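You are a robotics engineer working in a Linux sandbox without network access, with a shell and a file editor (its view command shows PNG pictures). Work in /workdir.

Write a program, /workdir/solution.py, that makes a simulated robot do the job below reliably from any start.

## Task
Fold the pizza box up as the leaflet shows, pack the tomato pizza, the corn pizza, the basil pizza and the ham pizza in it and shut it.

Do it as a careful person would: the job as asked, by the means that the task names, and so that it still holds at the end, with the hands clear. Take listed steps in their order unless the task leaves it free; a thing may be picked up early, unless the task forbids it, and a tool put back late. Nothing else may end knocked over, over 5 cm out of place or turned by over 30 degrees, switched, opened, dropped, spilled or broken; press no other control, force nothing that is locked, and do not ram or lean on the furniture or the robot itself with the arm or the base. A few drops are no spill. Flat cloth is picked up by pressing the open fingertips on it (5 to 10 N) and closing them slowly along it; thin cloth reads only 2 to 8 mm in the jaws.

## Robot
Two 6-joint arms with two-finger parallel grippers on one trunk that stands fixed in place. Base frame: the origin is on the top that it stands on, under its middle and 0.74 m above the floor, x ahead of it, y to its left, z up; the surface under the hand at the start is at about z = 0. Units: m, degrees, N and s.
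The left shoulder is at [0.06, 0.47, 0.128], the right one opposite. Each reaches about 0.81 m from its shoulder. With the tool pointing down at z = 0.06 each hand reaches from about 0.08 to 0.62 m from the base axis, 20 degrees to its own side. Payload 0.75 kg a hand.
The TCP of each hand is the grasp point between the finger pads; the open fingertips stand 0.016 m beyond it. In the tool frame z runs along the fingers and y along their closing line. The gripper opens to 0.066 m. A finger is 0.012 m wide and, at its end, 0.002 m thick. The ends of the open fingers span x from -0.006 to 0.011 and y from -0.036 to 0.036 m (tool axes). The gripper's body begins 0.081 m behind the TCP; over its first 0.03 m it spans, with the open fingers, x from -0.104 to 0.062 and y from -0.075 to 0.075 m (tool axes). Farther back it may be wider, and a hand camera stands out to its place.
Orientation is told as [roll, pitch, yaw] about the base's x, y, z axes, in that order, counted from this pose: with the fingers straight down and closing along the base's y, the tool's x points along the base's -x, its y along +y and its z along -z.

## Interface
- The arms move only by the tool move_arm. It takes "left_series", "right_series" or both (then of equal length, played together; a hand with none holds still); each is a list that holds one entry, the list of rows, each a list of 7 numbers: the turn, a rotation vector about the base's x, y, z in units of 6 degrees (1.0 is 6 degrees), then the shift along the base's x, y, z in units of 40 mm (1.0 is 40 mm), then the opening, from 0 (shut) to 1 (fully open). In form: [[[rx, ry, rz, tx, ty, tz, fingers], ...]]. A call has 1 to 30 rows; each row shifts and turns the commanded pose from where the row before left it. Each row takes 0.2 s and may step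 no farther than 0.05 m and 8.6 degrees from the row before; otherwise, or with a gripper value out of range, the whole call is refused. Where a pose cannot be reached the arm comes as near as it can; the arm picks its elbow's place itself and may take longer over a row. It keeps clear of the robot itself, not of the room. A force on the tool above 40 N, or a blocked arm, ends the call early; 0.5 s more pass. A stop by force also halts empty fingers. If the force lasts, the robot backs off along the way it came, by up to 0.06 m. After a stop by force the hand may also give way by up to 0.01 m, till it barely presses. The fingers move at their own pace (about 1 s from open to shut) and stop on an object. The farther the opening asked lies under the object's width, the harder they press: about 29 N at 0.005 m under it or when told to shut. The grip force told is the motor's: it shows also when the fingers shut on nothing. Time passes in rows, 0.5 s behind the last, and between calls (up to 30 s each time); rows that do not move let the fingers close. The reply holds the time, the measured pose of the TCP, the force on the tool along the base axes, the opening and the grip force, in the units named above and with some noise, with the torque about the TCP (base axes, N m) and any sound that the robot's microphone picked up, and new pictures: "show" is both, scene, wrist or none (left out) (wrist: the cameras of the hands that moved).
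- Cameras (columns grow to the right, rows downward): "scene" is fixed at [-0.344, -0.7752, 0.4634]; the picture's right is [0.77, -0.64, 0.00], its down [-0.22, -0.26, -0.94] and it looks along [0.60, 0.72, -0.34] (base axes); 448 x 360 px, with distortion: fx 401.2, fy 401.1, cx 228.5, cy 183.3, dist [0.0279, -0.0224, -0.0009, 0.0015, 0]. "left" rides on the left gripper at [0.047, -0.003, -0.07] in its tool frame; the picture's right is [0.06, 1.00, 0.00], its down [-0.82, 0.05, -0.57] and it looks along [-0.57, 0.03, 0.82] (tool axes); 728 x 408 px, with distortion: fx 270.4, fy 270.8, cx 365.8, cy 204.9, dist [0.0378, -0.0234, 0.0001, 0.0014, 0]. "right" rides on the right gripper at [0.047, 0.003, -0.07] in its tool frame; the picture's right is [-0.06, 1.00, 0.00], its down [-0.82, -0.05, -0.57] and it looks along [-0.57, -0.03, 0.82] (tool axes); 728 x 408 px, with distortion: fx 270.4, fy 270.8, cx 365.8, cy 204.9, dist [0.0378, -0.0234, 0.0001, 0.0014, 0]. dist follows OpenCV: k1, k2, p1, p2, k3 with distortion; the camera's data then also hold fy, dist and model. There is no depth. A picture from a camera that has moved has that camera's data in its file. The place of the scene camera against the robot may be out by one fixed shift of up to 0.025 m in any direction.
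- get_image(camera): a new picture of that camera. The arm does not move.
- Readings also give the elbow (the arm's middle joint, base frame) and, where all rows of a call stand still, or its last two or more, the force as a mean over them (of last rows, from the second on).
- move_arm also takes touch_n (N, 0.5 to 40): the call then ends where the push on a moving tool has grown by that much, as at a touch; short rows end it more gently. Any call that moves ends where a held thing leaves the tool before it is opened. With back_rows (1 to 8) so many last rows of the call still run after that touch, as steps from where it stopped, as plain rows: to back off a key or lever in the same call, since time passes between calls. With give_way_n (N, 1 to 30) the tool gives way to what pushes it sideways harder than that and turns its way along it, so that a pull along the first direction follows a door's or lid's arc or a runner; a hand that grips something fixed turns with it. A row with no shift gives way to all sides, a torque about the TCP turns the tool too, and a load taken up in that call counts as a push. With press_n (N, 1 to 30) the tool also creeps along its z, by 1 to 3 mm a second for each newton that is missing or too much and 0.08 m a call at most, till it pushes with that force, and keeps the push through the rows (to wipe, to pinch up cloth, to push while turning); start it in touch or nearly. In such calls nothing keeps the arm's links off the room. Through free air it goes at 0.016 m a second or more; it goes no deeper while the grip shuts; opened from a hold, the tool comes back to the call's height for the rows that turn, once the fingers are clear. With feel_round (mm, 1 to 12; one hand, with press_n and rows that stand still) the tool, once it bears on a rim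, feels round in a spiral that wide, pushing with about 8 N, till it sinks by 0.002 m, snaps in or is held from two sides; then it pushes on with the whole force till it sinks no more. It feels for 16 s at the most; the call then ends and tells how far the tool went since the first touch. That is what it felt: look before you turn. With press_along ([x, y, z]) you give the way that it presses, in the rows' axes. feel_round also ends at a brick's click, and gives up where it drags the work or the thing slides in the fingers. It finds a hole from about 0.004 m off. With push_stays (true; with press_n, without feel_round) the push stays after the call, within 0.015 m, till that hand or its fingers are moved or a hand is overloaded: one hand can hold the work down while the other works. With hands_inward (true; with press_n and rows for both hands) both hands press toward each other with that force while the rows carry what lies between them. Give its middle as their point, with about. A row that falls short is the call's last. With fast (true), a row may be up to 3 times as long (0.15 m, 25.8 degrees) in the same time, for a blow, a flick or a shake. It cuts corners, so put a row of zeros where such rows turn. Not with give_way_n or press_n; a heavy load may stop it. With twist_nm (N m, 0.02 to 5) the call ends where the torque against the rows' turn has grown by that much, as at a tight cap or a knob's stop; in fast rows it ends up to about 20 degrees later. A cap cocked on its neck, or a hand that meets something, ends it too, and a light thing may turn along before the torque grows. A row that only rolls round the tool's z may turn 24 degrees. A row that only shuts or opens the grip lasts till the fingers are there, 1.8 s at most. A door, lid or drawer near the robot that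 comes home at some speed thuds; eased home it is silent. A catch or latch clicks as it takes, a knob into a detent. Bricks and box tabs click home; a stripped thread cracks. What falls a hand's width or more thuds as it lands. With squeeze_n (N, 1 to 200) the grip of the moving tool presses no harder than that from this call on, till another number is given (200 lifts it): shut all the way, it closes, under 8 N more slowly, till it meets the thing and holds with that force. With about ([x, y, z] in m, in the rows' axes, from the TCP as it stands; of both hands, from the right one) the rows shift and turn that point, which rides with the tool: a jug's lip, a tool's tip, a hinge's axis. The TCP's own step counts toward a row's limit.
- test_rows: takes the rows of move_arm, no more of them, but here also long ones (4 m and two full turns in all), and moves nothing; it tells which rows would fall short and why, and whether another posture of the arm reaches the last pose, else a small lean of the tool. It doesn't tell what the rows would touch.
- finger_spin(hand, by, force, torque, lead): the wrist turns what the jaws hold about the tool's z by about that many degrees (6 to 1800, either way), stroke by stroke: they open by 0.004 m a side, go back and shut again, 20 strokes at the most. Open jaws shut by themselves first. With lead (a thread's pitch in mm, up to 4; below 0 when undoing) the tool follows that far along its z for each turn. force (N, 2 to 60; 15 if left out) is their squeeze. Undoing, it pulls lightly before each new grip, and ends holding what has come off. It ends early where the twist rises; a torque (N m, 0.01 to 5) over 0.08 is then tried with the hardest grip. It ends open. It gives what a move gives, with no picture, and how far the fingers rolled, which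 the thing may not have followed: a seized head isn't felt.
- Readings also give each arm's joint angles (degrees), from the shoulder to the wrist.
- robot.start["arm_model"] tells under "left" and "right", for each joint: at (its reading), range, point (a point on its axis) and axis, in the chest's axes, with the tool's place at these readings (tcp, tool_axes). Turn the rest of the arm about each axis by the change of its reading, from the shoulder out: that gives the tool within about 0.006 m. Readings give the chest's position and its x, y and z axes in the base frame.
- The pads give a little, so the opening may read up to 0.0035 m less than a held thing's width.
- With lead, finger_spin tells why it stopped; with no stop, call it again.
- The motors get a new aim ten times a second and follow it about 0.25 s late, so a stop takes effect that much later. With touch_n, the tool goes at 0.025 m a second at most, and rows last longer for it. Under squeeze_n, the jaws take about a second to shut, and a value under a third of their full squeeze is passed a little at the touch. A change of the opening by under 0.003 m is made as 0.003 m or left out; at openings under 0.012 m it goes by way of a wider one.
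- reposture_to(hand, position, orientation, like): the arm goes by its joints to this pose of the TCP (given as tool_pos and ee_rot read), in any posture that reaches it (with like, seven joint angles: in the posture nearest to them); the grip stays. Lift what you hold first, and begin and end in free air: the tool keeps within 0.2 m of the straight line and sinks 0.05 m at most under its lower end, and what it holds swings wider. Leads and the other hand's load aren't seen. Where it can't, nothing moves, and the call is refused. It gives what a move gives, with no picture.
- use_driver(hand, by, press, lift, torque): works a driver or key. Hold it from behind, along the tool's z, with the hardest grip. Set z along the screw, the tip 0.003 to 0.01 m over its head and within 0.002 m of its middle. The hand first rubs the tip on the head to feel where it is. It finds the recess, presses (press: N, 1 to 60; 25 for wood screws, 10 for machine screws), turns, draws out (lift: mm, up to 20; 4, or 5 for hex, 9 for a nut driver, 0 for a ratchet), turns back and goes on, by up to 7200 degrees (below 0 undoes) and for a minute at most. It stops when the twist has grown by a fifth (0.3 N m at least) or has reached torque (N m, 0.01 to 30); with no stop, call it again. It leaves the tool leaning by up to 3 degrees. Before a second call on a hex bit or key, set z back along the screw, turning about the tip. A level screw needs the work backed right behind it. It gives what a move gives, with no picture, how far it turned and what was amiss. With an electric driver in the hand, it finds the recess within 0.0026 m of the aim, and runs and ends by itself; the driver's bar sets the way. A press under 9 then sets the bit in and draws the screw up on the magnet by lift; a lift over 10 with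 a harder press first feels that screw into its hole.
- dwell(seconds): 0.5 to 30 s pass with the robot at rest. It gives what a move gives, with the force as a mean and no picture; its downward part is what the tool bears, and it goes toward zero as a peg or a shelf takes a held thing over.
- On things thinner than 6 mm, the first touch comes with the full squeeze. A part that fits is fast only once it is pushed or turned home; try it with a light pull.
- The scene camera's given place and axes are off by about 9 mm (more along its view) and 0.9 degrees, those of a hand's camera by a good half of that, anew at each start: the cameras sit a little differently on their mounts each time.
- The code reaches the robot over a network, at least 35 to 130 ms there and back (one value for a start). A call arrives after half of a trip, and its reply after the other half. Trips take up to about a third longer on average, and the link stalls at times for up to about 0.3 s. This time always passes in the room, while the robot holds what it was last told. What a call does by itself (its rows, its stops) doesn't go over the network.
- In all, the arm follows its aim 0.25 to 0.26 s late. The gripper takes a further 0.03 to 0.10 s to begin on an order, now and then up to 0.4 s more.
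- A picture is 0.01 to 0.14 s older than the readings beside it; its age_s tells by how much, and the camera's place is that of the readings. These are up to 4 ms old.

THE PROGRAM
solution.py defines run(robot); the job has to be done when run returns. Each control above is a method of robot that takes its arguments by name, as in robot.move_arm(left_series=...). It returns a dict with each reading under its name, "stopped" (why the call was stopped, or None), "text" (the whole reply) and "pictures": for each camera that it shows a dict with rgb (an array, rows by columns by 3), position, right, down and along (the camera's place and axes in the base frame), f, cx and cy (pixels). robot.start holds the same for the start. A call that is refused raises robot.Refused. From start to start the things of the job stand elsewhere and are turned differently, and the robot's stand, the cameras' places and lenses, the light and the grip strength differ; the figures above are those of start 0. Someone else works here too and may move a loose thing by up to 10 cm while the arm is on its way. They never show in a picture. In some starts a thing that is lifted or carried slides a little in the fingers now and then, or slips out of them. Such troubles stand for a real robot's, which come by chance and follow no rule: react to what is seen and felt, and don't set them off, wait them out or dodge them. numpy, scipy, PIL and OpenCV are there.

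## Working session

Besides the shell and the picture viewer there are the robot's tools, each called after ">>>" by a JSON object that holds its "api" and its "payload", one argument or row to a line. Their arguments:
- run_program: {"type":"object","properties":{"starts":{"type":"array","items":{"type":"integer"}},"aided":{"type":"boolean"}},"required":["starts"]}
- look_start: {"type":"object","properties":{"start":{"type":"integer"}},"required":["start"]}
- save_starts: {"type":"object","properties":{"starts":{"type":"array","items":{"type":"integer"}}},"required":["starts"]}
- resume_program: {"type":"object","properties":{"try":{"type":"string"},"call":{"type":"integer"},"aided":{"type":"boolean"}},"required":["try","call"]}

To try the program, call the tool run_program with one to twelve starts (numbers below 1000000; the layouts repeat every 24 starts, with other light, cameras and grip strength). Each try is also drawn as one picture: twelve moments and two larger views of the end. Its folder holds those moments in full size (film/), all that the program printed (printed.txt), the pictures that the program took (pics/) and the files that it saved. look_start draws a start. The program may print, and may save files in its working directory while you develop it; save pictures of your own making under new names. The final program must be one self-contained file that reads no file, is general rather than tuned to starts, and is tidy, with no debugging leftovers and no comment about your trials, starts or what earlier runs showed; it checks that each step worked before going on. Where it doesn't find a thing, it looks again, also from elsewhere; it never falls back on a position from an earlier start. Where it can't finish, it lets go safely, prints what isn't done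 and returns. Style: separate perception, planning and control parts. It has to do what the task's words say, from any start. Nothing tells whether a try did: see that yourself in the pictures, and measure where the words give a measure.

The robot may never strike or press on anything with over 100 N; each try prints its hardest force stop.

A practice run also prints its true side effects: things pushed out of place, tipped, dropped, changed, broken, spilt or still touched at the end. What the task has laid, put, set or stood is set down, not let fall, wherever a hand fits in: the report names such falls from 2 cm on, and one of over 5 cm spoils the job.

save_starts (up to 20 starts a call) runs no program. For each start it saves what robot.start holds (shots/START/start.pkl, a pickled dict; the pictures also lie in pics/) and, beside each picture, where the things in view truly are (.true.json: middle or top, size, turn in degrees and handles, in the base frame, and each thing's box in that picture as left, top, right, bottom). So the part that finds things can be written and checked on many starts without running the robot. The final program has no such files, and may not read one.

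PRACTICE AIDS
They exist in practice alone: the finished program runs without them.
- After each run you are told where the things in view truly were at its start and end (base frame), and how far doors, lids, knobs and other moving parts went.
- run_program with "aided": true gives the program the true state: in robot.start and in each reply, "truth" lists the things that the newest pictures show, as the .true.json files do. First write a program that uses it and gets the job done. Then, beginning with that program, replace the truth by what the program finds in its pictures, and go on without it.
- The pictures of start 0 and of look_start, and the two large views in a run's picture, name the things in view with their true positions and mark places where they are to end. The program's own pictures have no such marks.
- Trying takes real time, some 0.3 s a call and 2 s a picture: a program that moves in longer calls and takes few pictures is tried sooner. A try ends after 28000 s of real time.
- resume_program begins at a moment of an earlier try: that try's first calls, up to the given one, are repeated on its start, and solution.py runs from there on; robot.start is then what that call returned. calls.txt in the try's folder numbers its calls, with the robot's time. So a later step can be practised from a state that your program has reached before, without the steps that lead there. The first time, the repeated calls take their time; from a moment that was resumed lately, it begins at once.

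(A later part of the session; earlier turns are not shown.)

>>> {"api": "run_program", "payload": {
  "starts": [1,12,19,23,4,5,14,18,2,7],
  "aided": true
}}

```text
start 1: the program ran to its end; ended at 1656 s after 707 calls; force stops 0; side effects: none; picture: runs/098_start1/film.png
truly, at the start (base frame, m): pizza box middle [0.183, -0.065, 0.002], turned 169.0 degrees; tomato pizza middle [0.103, 0.207, 0.021], turned 97.0 degrees; pizza box inside top [0.182, -0.066, 0.003], turned 169.0 degrees; corn pizza middle [0.096, 0.3, 0.021], turned -180.0 degrees; basil pizza middle [-0.008, 0.292, 0.021], turned -84.0 degrees; ham pizza middle [0.0, 0.199, 0.021], turned 1.0 degrees; pizza box left lid wing middle [0.238, -0.312, 0.002], turned to 0.0 degrees (shut 90.0, open 0.0); pizza box lid flap middle [0.118, -0.394, 0.002], turned to 0.0 degrees (shut 90.0, open 0.0); pizza box left back ear middle [0.27, -0.2, 0.002], turned to 0.0 degrees (shut 90.0, open 0.0); pizza box lid middle [0.139, -0.289, 0.002], turned to 0.0 degrees (shut 90.0, open 0.0); wooden serving board middle [0.048, 0.25, 0.006], turned 94.0 degrees; pizza box back wall middle [0.16, -0.179, 0.002], turned to -0.0 degrees (shut 90.0, open 0.0); pizza box left side middle [0.292, -0.086, 0.002], turned to 0.0 degrees (shut 90.0, open 0.0)
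truly, at the end (base frame, m): pizza box middle [0.207, -0.056, 0.002], turned -178.0 degrees; tomato pizza middle [0.103, 0.207, 0.021], turned 97.0 degrees; pizza box inside top [0.207, -0.057, 0.003], turned -178.0 degrees; corn pizza middle [0.096, 0.3, 0.021], turned -180.0 degrees; basil pizza middle [-0.008, 0.292, 0.021], turned -84.0 degrees; ham pizza middle [0.0, 0.199, 0.021], turned 1.0 degrees; pizza box lid flap middle [0.22, -0.391, 0.002], turned to 0.2 degrees (shut 90.0, open 0.0); pizza box lid middle [0.216, -0.284, 0.002], turned to 0.0 degrees (shut 90.0, open 0.0); pizza box left lid wing middle [0.318, -0.283, 0.002], turned to 0.3 degrees (shut 90.0, open 0.0); pizza box right lid wing middle [0.115, -0.291, 0.002], turned to 0.4 degrees (shut 90.0, open 0.0); pizza box back wall middle [0.212, -0.172, 0.002], turned to -0.0 degrees (shut 90.0, open 0.0); pizza box left back ear middle [0.269, -0.142, 0.027], turned to 89.2 degrees (shut 90.0, open 0.0); pizza box right back ear middle [0.152, -0.147, 0.027], turned to 88.5 degrees (shut 90.0, open 0.0); wooden serving board middle [0.048, 0.25, 0.006], turned 94.0 degrees; pizza box left side middle [0.294, -0.052, 0.027], turned to 89.4 degrees (shut 90.0, open 0.0); pizza box wall top middle [0.204, 0.033, 0.051], turned to 91.7 degrees (shut 90.0, open 0.0)
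truly, parts that move: pizza box left lid wing turns from 90 (shut) to 0 (open) degrees: 0 at the start, 0 to 0.3 on the way, 0.3 at the end; pizza box lid flap turns from 90 (shut) to 0 (open) degrees: 0 at the start, 0 to 0.3 on the way, 0.2 at the end; pizza box left back ear turns from 90 (shut) to 0 (open) degrees: 0 at the start, -30 to 153.3 on the way, 89.2 at the end; pizza box lid turns from 90 (shut) to 0 (open) degrees: 0 at the start, -0.2 to 0.1 on the way, 0 at the end; pizza box back wall turns from 90 (shut) to 0 (open) degrees: -0 at the start, -0.9 to 3 on the way, -0 at the end; pizza box left side turns from 90 (shut) to 0 (open) degrees: 0 at the start, 0 to 148.7 on the way, 89.4 at the end; pizza box inner wall turns from 90 (shut) to 0 (open) degrees: 0 at the start, -0.1 to 141.1 on the way, 87.3 at the end; pizza box wall top turns from 90 (shut) to 0 (open) degrees: -0 at the start, -0.6 to 94.5 on the way, 91.7 at the end
CRASH RuntimeError('too many failed looks')

start 12: the program ran to its end; ended at 1185 s after 578 calls; force stops 0; side effects: none; picture: runs/098_start12/film.png
truly, at the start (base frame, m): pizza box middle [0.195, -0.087, 0.002], turned 160.0 degrees; tomato pizza middle [0.191, 0.211, 0.021], turned 85.0 degrees; pizza box inside top [0.194, -0.088, 0.003], turned 160.0 degrees; corn pizza middle [0.205, 0.304, 0.021], turned 168.0 degrees; basil pizza middle [0.102, 0.318, 0.021], turned -96.0 degrees; ham pizza middle [0.088, 0.225, 0.021], turned -11.0 degrees; pizza box left lid wing middle [0.211, -0.339, 0.002], turned to 0.0 degrees (shut 90.0, open 0.0); pizza box left back ear middle [0.26, -0.234, 0.002], turned to 0.0 degrees (shut 90.0, open 0.0); pizza box lid middle [0.116, -0.301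, 0.002], turned to 0.0 degrees (shut 90.0, open 0.0); wooden serving board middle [0.147, 0.264, 0.006], turned 82.0 degrees; pizza box left side middle [0.3, -0.125, 0.002], turned to 0.0 degrees (shut 90.0, open 0.0); pizza box back wall middle [0.155, -0.196, 0.002], turned to -0.0 degrees (shut 90.0, open 0.0)
truly, at the end (base frame, m): pizza box middle [0.191, -0.089, 0.002], turned -180.0 degrees; tomato pizza middle [0.191, 0.211, 0.021], turned 85.0 degrees; pizza box inside top [0.191, -0.091, 0.003], turned -180.0 degrees; corn pizza middle [0.205, 0.304, 0.021], turned 168.0 degrees; basil pizza middle [0.102, 0.318, 0.021], turned -96.0 degrees; ham pizza middle [0.088, 0.225, 0.021], turned -11.0 degrees; pizza box left back ear middle [0.292, -0.201, 0.026], turned to -29.5 degrees (shut 90.0, open 0.0); pizza box left side middle [0.278, -0.089, 0.027], turned to 89.8 degrees (shut 90.0, open 0.0); pizza box back wall middle [0.192, -0.206, 0.002], turned to 0.0 degrees (shut 90.0, open 0.0); pizza box left lid wing middle [0.294, -0.32, 0.002], turned to 0.0 degrees (shut 90.0, open 0.0); pizza box lid middle [0.192, -0.317, 0.002], turned to -0.0 degrees (shut 90.0, open 0.0); pizza box right back ear middle [0.089, -0.2, 0.026], turned to -36.0 degrees (shut 90.0, open 0.0); pizza box wall top middle [0.191, 0.0, 0.051], turned to 93.4 degrees (shut 90.0, open 0.0); pizza box left front ear middle [0.248, 0.0, 0.027], turned to 89.6 degrees (shut 90.0, open 0.0); pizza box right side middle [0.105, -0.089, 0.027], turned to 89.8 degrees (shut 90.0, open 0.0); pizza box inner wall middle [0.191, -0.004, 0.027], turned to 85.8 degrees (shut 90.0, open 0.0)
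truly, parts that move: pizza box left lid wing turns from 90 (shut) to 0 (open) degrees: 0 at the start, 0 to 0 on the way, 0 at the end; pizza box left back ear turns from 90 (shut) to 0 (open) degrees: 0 at the start, -62.8 to 0.1 on the way, -29.5 at the end; pizza box lid turns from 90 (shut) to 0 (open) degrees: 0 at the start, -0.2 to 0 on the way, -0 at the end; pizza box left side turns from 90 (shut) to 0 (open) degrees: 0 at the start, 0 to 156.2 on the way, 89.8 at the end; pizza box back wall turns from 90 (shut) to 0 (open) degrees: -0 at the start, -1 to 0.5 on the way, 0 at the end; pizza box inner wall turns from 90 (shut) to 0 (open) degrees: 0 at the start, -0.1 to 139.6 on the way, 85.8 at the end; pizza box right front ear turns from 90 (shut) to 0 (open) degrees: -0 at the start, -67.3 to 152.8 on the way, 89.6 at the end; pizza box wall top turns from 90 (shut) to 0 (open) degrees: -0 at the start, -0.1 to 95 on the way, 93.4 at the end
CRASH RuntimeError('too many failed looks')

start 19: the program ran to its end; ended at 1854 s after 844 calls; force stops 0; side effects: none; picture: runs/098_start19/film.png
truly, at the start (base frame, m): pizza box middle [0.186, -0.108, 0.002], turned -177.0 degrees; tomato pizza middle [0.101, 0.175, 0.021], turned 89.0 degrees; pizza box inside top [0.186, -0.11, 0.003], turned -177.0 degrees; corn pizza middle [0.108, 0.269, 0.021], turned 172.0 degrees; basil pizza middle [0.004, 0.276, 0.021], turned -92.0 degrees; ham pizza middle [-0.003, 0.183, 0.021], turned -7.0 degrees; pizza box left front ear middle [0.291, 0.015, 0.002], turned to -0.0 degrees (shut 90.0, open 0.0); pizza box left side middle [0.297, -0.102, 0.002], turned to 0.0 degrees (shut 90.0, open 0.0); pizza box front wall middle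 [0.179, 0.008, 0.002], turned to -0.0 degrees (shut 90.0, open 0.0); pizza box wall top middle [0.178, 0.036, 0.002], turned to -0.0 degrees (shut 90.0, open 0.0); pizza box inner wall middle [0.176, 0.064, 0.002], turned to 0.0 degrees (shut 90.0, open 0.0); pizza box right front ear middle [0.068, 0.003, 0.002], turned to -0.0 degrees (shut 90.0, open 0.0); pizza box left back ear middle [0.304, -0.218, 0.002], turned to 0.0 degrees (shut 90.0, open 0.0); pizza box right side middle [0.074, -0.115, 0.002], turned to 0.0 degrees (shut 90.0, open 0.0); pizza box back wall middle [0.192, -0.225, 0.002], turned to -0.0 degrees (shut 90.0, open 0.0); pizza box right back ear middle [0.081, -0.231, 0.002], turned to 0.0 degrees (shut 90.0, open 0.0)
truly, at the end (base frame, m): pizza box middle [0.192, 0.003, 0.002], turned 180.0 degrees; tomato pizza middle [0.168, -0.041, 0.012], turned 90.0 degrees; pizza box inside top [0.192, 0.001, 0.003], turned 180.0 degrees; corn pizza middle [0.231, -0.024, 0.012], turned 90.0 degrees; basil pizza middle [0.22, 0.04, 0.012], turned -90.0 degrees; ham pizza middle [0.149, 0.031, 0.012], turned 180.0 degrees; pizza box wall top middle [0.192, 0.092, 0.052], turned to 89.7 degrees (shut 90.0, open 0.0); wooden serving board middle [0.052, 0.226, 0.006], turned 86.0 degrees; pizza box front wall middle [0.192, 0.095, 0.027], turned to 89.4 degrees (shut 90.0, open 0.0); pizza box back wall middle [0.191, -0.089, 0.027], turned to 88.7 degrees (shut 90.0, open 0.0); pizza box left back ear middle [0.25, -0.085, 0.027], turned to 91.2 degrees (shut 90.0, open 0.0); pizza box inner wall middle [0.192, 0.088, 0.027], turned to 89.5 degrees (shut 90.0, open 0.0); pizza box lid flap middle [0.192, 0.084, 0.024], turned to 86.4 degrees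 (shut 90.0, open 0.0); pizza box right back ear middle [0.133, -0.084, 0.027], turned to 91.1 degrees (shut 90.0, open 0.0); pizza box lid middle [0.192, -0.003, 0.048], turned to 93.5 degrees (shut 90.0, open 0.0); pizza box left side middle [0.278, 0.003, 0.027], turned to 89.6 degrees (shut 90.0, open 0.0)
truly, parts that move: pizza box left front ear turns from 90 (shut) to 0 (open) degrees: -0 at the start, -30.2 to 152 on the way, 89.6 at the end; pizza box left side turns from 90 (shut) to 0 (open) degrees: 0 at the start, 0 to 148.9 on the way, 89.6 at the end; pizza box front wall turns from 90 (shut) to 0 (open) degrees: -0 at the start, -0.3 to 91.2 on the way, 89.4 at the end; pizza box wall top turns from 90 (shut) to 0 (open) degrees: -0 at the start, -0.9 to 94.1 on the way, 89.7 at the end; pizza box inner wall turns from 90 (shut) to 0 (open) degrees: 0 at the start, 0 to 147.9 on the way, 89.5 at the end; pizza box right front ear turns from 90 (shut) to 0 (open) degrees: -0 at the start, -57.5 to 153 on the way, 89.6 at the end; pizza box left back ear turns from 90 (shut) to 0 (open) degrees: 0 at the start, -30.8 to 152.5 on the way, 91.2 at the end; pizza box right side turns from 90 (shut) to 0 (open) degrees: 0 at the start, 0 to 154.5 on the way, 89.6 at the end
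The box is folded, holds the four pizzas and is shut.

start 23: the program ran to its end; ended at 1642 s after 691 calls; force stops 0; side effects: none; picture: runs/098_start23/film.png
truly, at the start (base frame, m): pizza box middle [0.16, -0.071, 0.002], turned -179.0 degrees; tomato pizza middle [0.192, 0.24, 0.021], turned 123.0 degrees; pizza box inside top [0.16, -0.072, 0.003], turned -179.0 degrees; corn pizza middle [0.145, 0.322, 0.021], turned -154.0 degrees; basil pizza middle [0.055, 0.269, 0.021], turned -58.0 degrees; ham pizza middle [0.102, 0.188, 0.021], turned 27.0 degrees; pizza box left lid wing middle [0.264, -0.301, 0.002], turned to 0.0 degrees (shut 90.0, open 0.0); pizza box lid flap middle [0.164, -0.406, 0.002], turned to 0.0 degrees (shut 90.0, open 0.0); wooden serving board middle [0.124, 0.255, 0.006], turned 120.0 degrees; pizza box lid middle [0.163, -0.299, 0.002], turned to 0.0 degrees (shut 90.0, open 0.0); pizza box left back ear middle [0.273, -0.186, 0.002], turned to 0.0 degrees (shut 90.0, open 0.0); pizza box inner wall middle [0.159, 0.103, 0.002], turned to 0.0 degrees (shut 90.0, open 0.0); pizza box left front ear middle [0.271, 0.048, 0.002], turned to -0.0 degrees (shut 90.0, open 0.0); pizza box back wall middle [0.162, -0.187, 0.002], turned to -0.0 degrees (shut 90.0, open 0.0); pizza box wall top middle [0.159, 0.075, 0.002], turned to -0.0 degrees (shut 90.0, open 0.0); pizza box right lid wing middle [0.061, -0.303, 0.002], turned to 0.0 degrees (shut 90.0, open 0.0)
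truly, at the end (base frame, m): pizza box middle [0.196, -0.012, 0.002], turned 178.0 degrees; tomato pizza middle [0.169, -0.055, 0.012], turned 88.0 degrees; pizza box inside top [0.195, -0.014, 0.003], turned 178.0 degrees; corn pizza middle [0.23, -0.043, 0.012], turned 88.0 degrees; basil pizza middle [0.222, 0.022, 0.012], turned -93.0 degrees; ham pizza middle [0.151, 0.015, 0.012], turned 87.0 degrees; wooden serving board middle [0.122, 0.257, 0.006], turned 119.0 degrees; pizza box left back ear middle [0.251, -0.103, 0.027], turned to 89.6 degrees (shut 90.0, open 0.0); pizza box back wall middle [0.192, -0.104, 0.027], turned to 89.9 degrees (shut 90.0, open 0.0); pizza box wall top middle [0.199, 0.076, 0.051], turned to 91.2 degrees (shut 90.0, open 0.0); pizza box right back ear middle [0.133, -0.098, 0.027], turned to 89.6 degrees (shut 90.0, open 0.0); pizza box front wall middle [0.199, 0.079, 0.027], turned to 89.4 degrees (shut 90.0, open 0.0); pizza box inner wall middle [0.199, 0.072, 0.027], turned to 88.0 degrees (shut 90.0, open 0.0); pizza box lid flap middle [0.199, 0.069, 0.024], turned to 87.8 degrees (shut 90.0, open 0.0); pizza box lid middle [0.195, -0.017, 0.048], turned to 92.3 degrees (shut 90.0, open 0.0); pizza box left lid wing middle [0.278, -0.018, 0.029], turned to 89.5 degrees (shut 90.0, open 0.0)
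truly, parts that move: pizza box left lid wing turns from 90 (shut) to 0 (open) degrees: 0 at the start, 0 to 151.5 on the way, 89.5 at the end; pizza box lid flap turns from 90 (shut) to 0 (open) degrees: 0 at the start, 0 to 143.9 on the way, 87.8 at the end; pizza box lid turns from 90 (shut) to 0 (open) degrees: 0 at the start, -0.7 to 92.3 on the way, 92.3 at the end; pizza box left back ear turns from 90 (shut) to 0 (open) degrees: 0 at the start, -27.8 to 152.6 on the way, 89.6 at the end; pizza box inner wall turns from 90 (shut) to 0 (open) degrees: 0 at the start, -0.1 to 141.6 on the way, 88 at the end; pizza box left front ear turns from 90 (shut) to 0 (open) degrees: -0 at the start, -27.8 to 152.3 on the way, 89.6 at the end; pizza box back wall turns from 90 (shut) to 0 (open) degrees: -0 at the start, -1.1 to 90.5 on the way, 89.9 at the end; pizza box wall top turns from 90 (shut) to 0 (open) degrees: -0 at the start, -1 to 94.4 on the way, 91.2 at the end
The box is folded, holds the four pizzas and is shut.

start 4: the program ran to its end; ended at 1647 s after 690 calls; force stops 0; side effects: none; picture: runs/098_start4/film.png
truly, at the start (base frame, m): pizza box middle [0.194, 0.102, 0.002], turned -3.0 degrees; tomato pizza middle [0.113, -0.199, 0.021], turned -80.0 degrees; pizza box inside top [0.194, 0.103, 0.003], turned -3.0 degrees; corn pizza middle [0.125, -0.292, 0.021], turned 3.0 degrees; basil pizza middle [0.228, -0.28, 0.021], turned 99.0 degrees; ham pizza middle [0.216, -0.186, 0.021], turned -176.0 degrees; pizza box right lid wing middle [0.306, 0.329, 0.002], turned to 0.0 degrees (shut 90.0, open 0.0); pizza box lid flap middle [0.209, 0.437, 0.002], turned to 0.0 degrees (shut 90.0, open 0.0); pizza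 box lid middle [0.204, 0.33, 0.002], turned to 0.0 degrees (shut 90.0, open 0.0); pizza box right back ear middle [0.31, 0.213, 0.002], turned to 0.0 degrees (shut 90.0, open 0.0); wooden serving board middle [0.171, -0.239, 0.006], turned -83.0 degrees; pizza box back wall middle [0.199, 0.218, 0.002], turned to -0.0 degrees (shut 90.0, open 0.0); pizza box left lid wing middle [0.103, 0.338, 0.002], turned to 0.0 degrees (shut 90.0, open 0.0); pizza box right side middle [0.305, 0.097, 0.002], turned to 0.0 degrees (shut 90.0, open 0.0); pizza box left back ear middle [0.088, 0.223, 0.002], turned to 0.0 degrees (shut 90.0, open 0.0); pizza box inner wall middle [0.186, -0.071, 0.002], turned to 0.0 degrees (shut 90.0, open 0.0)
truly, at the end (base frame, m): wooden serving board middle [0.171, -0.239, 0.006], turned -83.0 degrees; pizza box back wall middle [0.187, 0.109, 0.027], turned to 89.8 degrees (shut 90.0, open 0.0); pizza box wall top middle [0.194, -0.071, 0.052], turned to 90.7 degrees (shut 90.0, open 0.0); pizza box front wall middle [0.195, -0.074, 0.027], turned to 89.4 degrees (shut 90.0, open 0.0); pizza box inner wall middle [0.194, -0.067, 0.027], turned to 88.5 degrees (shut 90.0, open 0.0); pizza box lid middle [0.19, 0.023, 0.048], turned to 92.4 degrees (shut 90.0, open 0.0); pizza box right lid wing middle [0.273, 0.024, 0.029], turned to 87.9 degrees (shut 90.0, open 0.0); pizza box right side middle [0.277, 0.021, 0.027], turned to 89.5 degrees (shut 90.0, open 0.0); leaflet middle [0.433, -0.019, 0.133], turned -99.0 degrees; pizza box left lid wing middle [0.108, 0.017, 0.029], turned to 87.9 degrees (shut 90.0, open 0.0); pizza box left side middle [0.104, 0.014, 0.027], turned to 89.5 degrees (shut 90.0, open 0.0)
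truly, parts that move: pizza box right lid wing turns from 90 (shut) to 0 (open) degrees: 0 at the start, 0 to 150 on the way, 87.9 at the end; pizza box lid flap turns from 90 (shut) to 0 (open) degrees: 0 at the start, 0 to 141.1 on the way, 87.7 at the end; pizza box lid turns from 90 (shut) to 0 (open) degrees: 0 at the start, -0.7 to 92.4 on the way, 92.4 at the end; pizza box right back ear turns from 90 (shut) to 0 (open) degrees: 0 at the start, -69.4 to 151.7 on the way, 89.6 at the end; pizza box back wall turns from 90 (shut) to 0 (open) degrees: -0 at the start, -0.4 to 90.5 on the way, 89.8 at the end; pizza box left lid wing turns from 90 (shut) to 0 (open) degrees: 0 at the start, 0 to 153.8 on the way, 87.9 at the end; pizza box right side turns from 90 (shut) to 0 (open) degrees: 0 at the start, 0 to 158.1 on the way, 89.5 at the end; pizza box left back ear turns from 90 (shut) to 0 (open) degrees: 0 at the start, -70 to 150.7 on the way, 89.6 at the end
The box is folded, holds the four pizzas and is shut.

start 5: the program ran to its end; ended at 1569 s after 789 calls; force stops 1, the hardest at 43 N; side effects: none; picture: runs/098_start5/film.png
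truly, at the start (base frame, m): pizza box middle [0.181, 0.065, 0.002], turned -3.0 degrees; tomato pizza middle [0.002, -0.189, 0.021], turned -86.0 degrees; pizza box inside top [0.181, 0.067, 0.003], turned -3.0 degrees; corn pizza middle [0.003, -0.283, 0.021], turned -3.0 degrees; basil pizza middle [0.107, -0.282, 0.021], turned 93.0 degrees; ham pizza middle [0.106, -0.188, 0.021], turned 178.0 degrees; leaflet middle [0.444, 0.071, 0.133], turned -86.0 degrees; pizza box right front ear middle [0.286, -0.059, 0.002], turned to -0.0 degrees (shut 90.0, open 0.0); pizza box right side middle [0.292, 0.059, 0.002], turned to 0.0 degrees (shut 90.0, open 0.0); pizza box front wall middle [0.174, -0.052, 0.002], turned to -0.0 degrees (shut 90.0, open 0.0); pizza box wall top middle [0.173, -0.08, 0.002], turned to -0.0 degrees (shut 90.0, open 0.0); pizza box inner wall middle [0.171, -0.108, 0.002], turned to 0.0 degrees (shut 90.0, open 0.0); pizza box right back ear middle [0.299, 0.175, 0.002], turned to 0.0 degrees (shut 90.0, open 0.0); pizza box back wall middle [0.188, 0.182, 0.002], turned to -0.0 degrees (shut 90.0, open 0.0); pizza box left front ear middle [0.063, -0.046, 0.002], turned to -0.0 degrees (shut 90.0, open 0.0); pizza box left side middle [0.069, 0.071, 0.002], turned to 0.0 degrees (shut 90.0, open 0.0)
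truly, at the end (base frame, m): pizza box middle [0.2, 0.092, 0.002], turned 4.0 degrees; tomato pizza middle [0.002, -0.189, 0.021], turned -86.0 degrees; pizza box inside top [0.2, 0.094, 0.003], turned 4.0 degrees; corn pizza middle [0.003, -0.283, 0.021], turned -3.0 degrees; basil pizza middle [0.107, -0.282, 0.021], turned 93.0 degrees; ham pizza middle [0.106, -0.188, 0.021], turned 178.0 degrees; pizza box right lid wing middle [0.285, 0.33, 0.002], turned to 0.0 degrees (shut 90.0, open 0.0); pizza box lid middle [0.184, 0.32, 0.002], turned to -0.0 degrees (shut 90.0, open 0.0); pizza box lid flap middle [0.176, 0.426, 0.002], turned to 0.1 degrees (shut 90.0, open 0.0); pizza box right back ear middle [0.295, 0.21, 0.026], turned to -35.4 degrees (shut 90.0, open 0.0); pizza box back wall middle [0.192, 0.208, 0.002], turned to 0.0 degrees (shut 90.0, open 0.0); pizza box left lid wing middle [0.082, 0.316, 0.002], turned to 0.0 degrees (shut 90.0, open 0.0); pizza box left back ear middle [0.1, 0.201, 0.026], turned to -12.3 degrees (shut 90.0, open 0.0); wooden serving board middle [0.055, -0.235, 0.006], turned -89.0 degrees; pizza box right side middle [0.287, 0.098, 0.027], turned to 89.8 degrees (shut 90.0, open 0.0); pizza box left side middle [0.114, 0.086, 0.027], turned to 89.8 degrees (shut 90.0, open 0.0)
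truly, parts that move: pizza box right front ear turns from 90 (shut) to 0 (open) degrees: -0 at the start, -71.3 to 153.4 on the way, 89.6 at the end; pizza box right side turns from 90 (shut) to 0 (open) degrees: 0 at the start, 0 to 158.8 on the way, 89.8 at the end; pizza box front wall turns from 90 (shut) to 0 (open) degrees: -0 at the start, -0.2 to 90.8 on the way, 89.5 at the end; pizza box wall top turns from 90 (shut) to 0 (open) degrees: -0 at the start, -0.8 to 95.1 on the way, 95 at the end; pizza box inner wall turns from 90 (shut) to 0 (open) degrees: 0 at the start, -0.1 to 140.9 on the way, 85.4 at the end; pizza box right back ear turns from 90 (shut) to 0 (open) degrees: 0 at the start, -71.4 to 0.1 on the way, -35.4 at the end; pizza box back wall turns from 90 (shut) to 0 (open) degrees: -0 at the start, -0.9 to 2.8 on the way, 0 at the end; pizza box left front ear turns from 90 (shut) to 0 (open) degrees: -0 at the start, -28.9 to 152.4 on the way, 89.6 at the end
Stopped, because the front wall's tabs do not hold. Not done: roll the front wall over, fold the back ears, crease the lid's flap and wings, raise the back wall, pack the pizzas, shut the lid.

start 14: the program ran to its end; ended at 1629 s after 683 calls; force stops 1, the hardest at 40 N; side effects: none; picture: runs/098_start14/film.png
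truly, at the start (base frame, m): pizza box middle [0.166, 0.123, 0.002], turned -1.0 degrees; tomato pizza middle [0.082, -0.191, 0.021], turned -94.0 degrees; pizza box inside top [0.166, 0.125, 0.003], turned -1.0 degrees; corn pizza middle [0.072, -0.284, 0.021], turned -11.0 degrees; basil pizza middle [0.175, -0.296, 0.021], turned 85.0 degrees; ham pizza middle [0.186, -0.203, 0.021], turned 170.0 degrees; pizza box right lid wing middle [0.269, 0.354, 0.002], turned to 0.0 degrees (shut 90.0, open 0.0); wooden serving board middle [0.129, -0.243, 0.006], turned -97.0 degrees; pizza box lid flap middle [0.169, 0.458, 0.002], turned to 0.0 degrees (shut 90.0, open 0.0); pizza box lid middle [0.168, 0.351, 0.002], turned to 0.0 degrees (shut 90.0, open 0.0); pizza box right back ear middle [0.278, 0.238, 0.002], turned to 0.0 degrees (shut 90.0, open 0.0); pizza box back wall middle [0.167, 0.24, 0.002], turned to -0.0 degrees (shut 90.0, open 0.0); pizza box inner wall middle [0.164, -0.05, 0.002], turned to 0.0 degrees (shut 90.0, open 0.0); leaflet middle [0.489, 0.089, 0.133], turned -89.0 degrees; pizza box left lid wing middle [0.066, 0.356, 0.002], turned to 0.0 degrees (shut 90.0, open 0.0); pizza box wall top middle [0.164, -0.022, 0.002], turned to -0.0 degrees (shut 90.0, open 0.0)
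truly, at the end (base frame, m): wooden serving board middle [0.129, -0.243, 0.006], turned -97.0 degrees; pizza box wall top middle [0.187, -0.089, 0.052], turned to 90.3 degrees (shut 90.0, open 0.0); pizza box front wall middle [0.188, -0.093, 0.027], turned to 89.4 degrees (shut 90.0, open 0.0); pizza box back wall middle [0.181, 0.091, 0.027], turned to 89.4 degrees (shut 90.0, open 0.0); pizza box inner wall middle [0.187, -0.085, 0.027], turned to 88.9 degrees (shut 90.0, open 0.0); leaflet middle [0.489, 0.089, 0.133], turned -89.0 degrees; pizza box lid middle [0.184, 0.005, 0.048], turned to 92.8 degrees (shut 90.0, open 0.0); pizza box right lid wing middle [0.267, 0.005, 0.029], turned to 87.9 degrees (shut 90.0, open 0.0); pizza box right side middle [0.271, 0.002, 0.027], turned to 89.5 degrees (shut 90.0, open 0.0)
truly, parts that move: pizza box right lid wing turns from 90 (shut) to 0 (open) degrees: 0 at the start, 0 to 144.5 on the way, 87.9 at the end; pizza box lid flap turns from 90 (shut) to 0 (open) degrees: 0 at the start, 0 to 136.5 on the way, 87.2 at the end; pizza box lid turns from 90 (shut) to 0 (open) degrees: 0 at the start, -0.7 to 92.8 on the way, 92.8 at the end; pizza box right back ear turns from 90 (shut) to 0 (open) degrees: 0 at the start, -47.1 to 152.9 on the way, 89.6 at the end; pizza box back wall turns from 90 (shut) to 0 (open) degrees: -0 at the start, -0.9 to 90.5 on the way, 89.4 at the end; pizza box inner wall turns from 90 (shut) to 0 (open) degrees: 0 at the start, -0.1 to 139.4 on the way, 88.9 at the end; pizza box left lid wing turns from 90 (shut) to 0 (open) degrees: 0 at the start, 0 to 153.4 on the way, 87.9 at the end; pizza box wall top turns from 90 (shut) to 0 (open) degrees: -0 at the start, -0.2 to 93.4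 on the way, 90.3 at the end
The box is folded, holds the four pizzas and is shut.

start 18: the program ran to its end; ended at 1584 s after 713 calls; force stops 0; side effects: none; picture: runs/098_start18/film.png
truly, at the start (base frame, m): pizza box middle [0.179, 0.073, 0.002], turned 9.0 degrees; tomato pizza middle [0.021, -0.239, 0.021], turned -61.0 degrees; pizza box inside top [0.178, 0.074, 0.003], turned 9.0 degrees; corn pizza middle [0.062, -0.324, 0.021], turned 22.0 degrees; basil pizza middle [0.155, -0.279, 0.021], turned 118.0 degrees; ham pizza middle [0.115, -0.194, 0.021], turned -157.0 degrees; pizza box right lid wing middle [0.241, 0.318, 0.002], turned to 0.0 degrees (shut 90.0, open 0.0); leaflet middle [0.485, 0.183, 0.133], turned -87.0 degrees; pizza box right back ear middle [0.27, 0.206, 0.002], turned to 0.0 degrees (shut 90.0, open 0.0); pizza box lid middle [0.141, 0.298, 0.002], turned to 0.0 degrees (shut 90.0, open 0.0); pizza box back wall middle [0.16, 0.188, 0.002], turned to -0.0 degrees (shut 90.0, open 0.0); wooden serving board middle [0.088, -0.259, 0.006], turned -64.0 degrees; pizza box right side middle [0.289, 0.091, 0.002], turned to 0.0 degrees (shut 90.0, open 0.0); pizza box left lid wing middle [0.041, 0.285, 0.002], turned to 0.0 degrees (shut 90.0, open 0.0)
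truly, at the end (base frame, m): wooden serving board middle [0.088, -0.259, 0.006], turned -64.0 degrees; leaflet middle [0.485, 0.183, 0.133], turned -87.0 degrees; pizza box wall top middle [0.189, -0.083, 0.052], turned to 89.7 degrees (shut 90.0, open 0.0); pizza box back wall middle [0.184, 0.098, 0.027], turned to 88.4 degrees (shut 90.0, open 0.0); pizza box front wall middle [0.189, -0.086, 0.027], turned to 89.4 degrees (shut 90.0, open 0.0); pizza box inner wall middle [0.189, -0.079, 0.027], turned to 89.5 degrees (shut 90.0, open 0.0); pizza box lid flap middle [0.188, -0.075, 0.03], turned to 87.9 degrees (shut 90.0, open 0.0); pizza box lid middle [0.186, 0.012, 0.051], turned to 92.0 degrees (shut 90.0, open 0.0); pizza box right lid wing middle [0.268, 0.011, 0.031], turned to 88.8 degrees (shut 90.0, open 0.0); pizza box right side middle [0.273, 0.008, 0.027], turned to 89.5 degrees (shut 90.0, open 0.0); pizza box left lid wing middle [0.103, 0.007, 0.031], turned to 87.8 degrees (shut 90.0, open 0.0)
truly, parts that move: pizza box right lid wing turns from 90 (shut) to 0 (open) degrees: 0 at the start, 0 to 152.7 on the way, 88.8 at the end; pizza box right back ear turns from 90 (shut) to 0 (open) degrees: 0 at the start, -47.7 to 153.4 on the way, 90.2 at the end; pizza box lid turns from 90 (shut) to 0 (open) degrees: 0 at the start, -0.9 to 92 on the way, 92 at the end; pizza box back wall turns from 90 (shut) to 0 (open) degrees: -0 at the start, -1.2 to 90.5 on the way, 88.4 at the end; pizza box right side turns from 90 (shut) to 0 (open) degrees: 0 at the start, 0 to 153.6 on the way, 89.5 at the end; pizza box left lid wing turns from 90 (shut) to 0 (open) degrees: 0 at the start, 0 to 149.5 on the way, 87.8 at the end; pizza box left side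 turns from 90 (shut) to 0 (open) degrees: 0 at the start, 0 to 155.3 on the way, 89.5 at the end; pizza box front wall turns from 90 (shut) to 0 (open) degrees: -0 at the start, -0.2 to 91 on the way, 89.4 at the end
The box is folded, holds the four pizzas and is shut.

start 2: the program ran to its end; ended at 1562 s after 663 calls; force stops 0; side effects: none; picture: runs/098_start2/film.png
truly, at the start (base frame, m): pizza box middle [0.205, -0.076, 0.002], turned -174.0 degrees; tomato pizza middle [0.135, 0.206, 0.021], turned 120.0 degrees; pizza box inside top [0.205, -0.078, 0.003], turned -174.0 degrees; corn pizza middle [0.092, 0.29, 0.021], turned -157.0 degrees; basil pizza middle [0.0, 0.242, 0.021], turned -61.0 degrees; ham pizza middle [0.042, 0.159, 0.021], turned 24.0 degrees; pizza box lid flap middle [0.24, -0.41, 0.002], turned to 0.0 degrees (shut 90.0, open 0.0); pizza box left lid wing middle [0.33, -0.296, 0.002], turned to 0.0 degrees (shut 90.0, open 0.0); pizza box lid middle [0.229, -0.303, 0.002], turned to 0.0 degrees (shut 90.0, open 0.0); pizza box left back ear middle [0.328, -0.18, 0.002], turned to 0.0 degrees (shut 90.0, open 0.0); pizza box right lid wing middle [0.128, -0.317, 0.002], turned to 0.0 degrees (shut 90.0, open 0.0); pizza box back wall middle [0.217, -0.192, 0.002], turned to -0.0 degrees (shut 90.0, open 0.0); wooden serving board middle [0.067, 0.224, 0.006], turned 117.0 degrees; pizza box right back ear middle [0.106, -0.203, 0.002], turned to 0.0 degrees (shut 90.0, open 0.0)
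truly, at the end (base frame, m): pizza box middle [0.199, -0.009, 0.002], turned -178.0 degrees; tomato pizza middle [0.172, -0.052, 0.012], turned 92.0 degrees; corn pizza middle [0.239, -0.035, 0.012], turned 91.0 degrees; basil pizza middle [0.227, 0.031, 0.012], turned -88.0 degrees; ham pizza middle [0.156, 0.017, 0.012], turned 92.0 degrees; wooden serving board middle [0.067, 0.224, 0.006], turned 117.0 degrees; pizza box wall top middle [0.197, 0.08, 0.052], turned to 90.4 degrees (shut 90.0, open 0.0); pizza box back wall middle [0.202, -0.101, 0.027], turned to 89.4 degrees (shut 90.0, open 0.0); pizza box left back ear middle [0.26, -0.096, 0.027], turned to 89.6 degrees (shut 90.0, open 0.0); pizza box front wall middle [0.196, 0.083, 0.027], turned to 89.4 degrees (shut 90.0, open 0.0); pizza box right back ear middle [0.143, -0.099, 0.027], turned to 89.6 degrees (shut 90.0, open 0.0); pizza box inner wall middle [0.197, 0.076, 0.027], turned to 88.8 degrees (shut 90.0, open 0.0); pizza box lid flap middle [0.197, 0.072, 0.024], turned to 87.3 degrees (shut 90.0, open 0.0); pizza box lid middle [0.199, -0.014, 0.048], turned to 92.8 degrees (shut 90.0, open 0.0); pizza box left lid wing middle [0.282, -0.009, 0.029], turned to 87.9 degrees (shut 90.0, open 0.0); pizza box left side middle [0.286, -0.006, 0.027], turned to 89.5 degrees (shut 90.0, open 0.0)
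truly, parts that move: pizza box lid flap turns from 90 (shut) to 0 (open) degrees: 0 at the start, 0 to 141.1 on the way, 87.3 at the end; pizza box left lid wing turns from 90 (shut) to 0 (open) degrees: 0 at the start, 0 to 148.9 on the way, 87.9 at the end; pizza box lid turns from 90 (shut) to 0 (open) degrees: 0 at the start, -0.8 to 92.8 on the way, 92.8 at the end; pizza box left back ear turns from 90 (shut) to 0 (open) degrees: 0 at the start, -55.4 to 151.4 on the way, 89.6 at the end; pizza box right lid wing turns from 90 (shut) to 0 (open) degrees: 0 at the start, 0 to 150.3 on the way, 87.9 at the end; pizza box back wall turns from 90 (shut) to 0 (open) degrees: -0 at the start, -1 to 90.5 on the way, 89.4 at the end; pizza box right back ear turns from 90 (shut) to 0 (open) degrees: 0 at the start, -63.1 to 151.4 on the way, 89.6 at the end; pizza box inner wall turns from 90 (shut) to 0 (open) degrees: 0 at the start, -0.1 to 140.2 on the way, 88.8 at the end
The box is folded, holds the four pizzas and is shut.

start 7: the program ran to its end; ended at 1520 s after 649 calls; force stops 0; side effects: none; picture: runs/098_start7/film.png
truly, at the start (base frame, m): pizza box middle [0.174, 0.129, 0.002], turned 6.0 degrees; tomato pizza middle [0.135, -0.209, 0.021], turned -76.0 degrees; pizza box inside top [0.174, 0.131, 0.003], turned 6.0 degrees; corn pizza middle [0.153, -0.301, 0.021], turned 7.0 degrees; basil pizza middle [0.255, -0.281, 0.021], turned 103.0 degrees; ham pizza middle [0.236, -0.188, 0.021], turned -172.0 degrees; pizza box right front ear middle [0.297, 0.024, 0.002], turned to -0.0 degrees (shut 90.0, open 0.0); pizza box wall top middle [0.189, -0.015, 0.002], turned to -0.0 degrees (shut 90.0, open 0.0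); pizza box inner wall middle [0.192, -0.043, 0.002], turned to 0.0 degrees (shut 90.0, open 0.0); pizza box front wall middle [0.186, 0.013, 0.002], turned to -0.0 degrees (shut 90.0, open 0.0); leaflet middle [0.466, 0.115, 0.133], turned -80.0 degrees; pizza box right side middle [0.285, 0.141, 0.002], turned to 0.0 degrees (shut 90.0, open 0.0); pizza box left front ear middle [0.076, 0.0, 0.002], turned to -0.0 degrees (shut 90.0, open 0.0); wooden serving board middle [0.195, -0.245, 0.006], turned -79.0 degrees; pizza box left side middle [0.063, 0.117, 0.002], turned to 0.0 degrees (shut 90.0, open 0.0); pizza box right back ear middle [0.273, 0.256, 0.002], turned to 0.0 degrees (shut 90.0, open 0.0)
truly, at the end (base frame, m): wooden serving board middle [0.195, -0.245, 0.006], turned -79.0 degrees; pizza box wall top middle [0.195, -0.083, 0.052], turned to 89.9 degrees (shut 90.0, open 0.0); pizza box back wall middle [0.202, 0.098, 0.027], turned to 88.6 degrees (shut 90.0, open 0.0); pizza box left back ear middle [0.144, 0.096, 0.027], turned to 89.5 degrees (shut 90.0, open 0.0); pizza box front wall middle [0.195, -0.086, 0.027], turned to 89.4 degrees (shut 90.0, open 0.0); pizza box inner wall middle [0.195, -0.079, 0.027], turned to 89.3 degrees (shut 90.0, open 0.0); leaflet middle [0.466, 0.115, 0.133], turned -80.0 degrees; pizza box lid middle [0.199, 0.012, 0.048], turned to 93.6 degrees (shut 90.0, open 0.0); pizza box right lid wing middle [0.281, 0.006, 0.029], turned to 87.9 degrees (shut 90.0, open 0.0); pizza box right side middle [0.285, 0.002, 0.027], turned to 89.5 degrees (shut 90.0, open 0.0); pizza box left lid wing middle [0.117, 0.013, 0.029], turned to 90.6 degrees (shut 90.0, open 0.0); pizza box left side middle [0.112, 0.009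, 0.027], turned to 89.6 degrees (shut 90.0, open 0.0)
truly, parts that move: pizza box right front ear turns from 90 (shut) to 0 (open) degrees: -0 at the start, -37.1 to 153.2 on the way, 89.6 at the end; pizza box wall top turns from 90 (shut) to 0 (open) degrees: -0 at the start, -0.2 to 93.9 on the way, 89.9 at the end; pizza box inner wall turns from 90 (shut) to 0 (open) degrees: 0 at the start, -0.1 to 136.7 on the way, 89.3 at the end; pizza box front wall turns from 90 (shut) to 0 (open) degrees: -0 at the start, -0.2 to 91.2 on the way, 89.4 at the end; pizza box right side turns from 90 (shut) to 0 (open) degrees: 0 at the start, 0 to 150.7 on the way, 89.5 at the end; pizza box left front ear turns from 90 (shut) to 0 (open) degrees: -0 at the start, -60.3 to 152.5 on the way, 89.6 at the end; pizza box left side turns from 90 (shut) to 0 (open) degrees: 0 at the start, 0 to 155.3 on the way, 89.6 at the end; pizza box right back ear turns from 90 (shut) to 0 (open) degrees: 0 at the start, -37.6 to 153.4 on the way, 89.5 at the end
The box is folded, holds the four pizzas and is shut.
```

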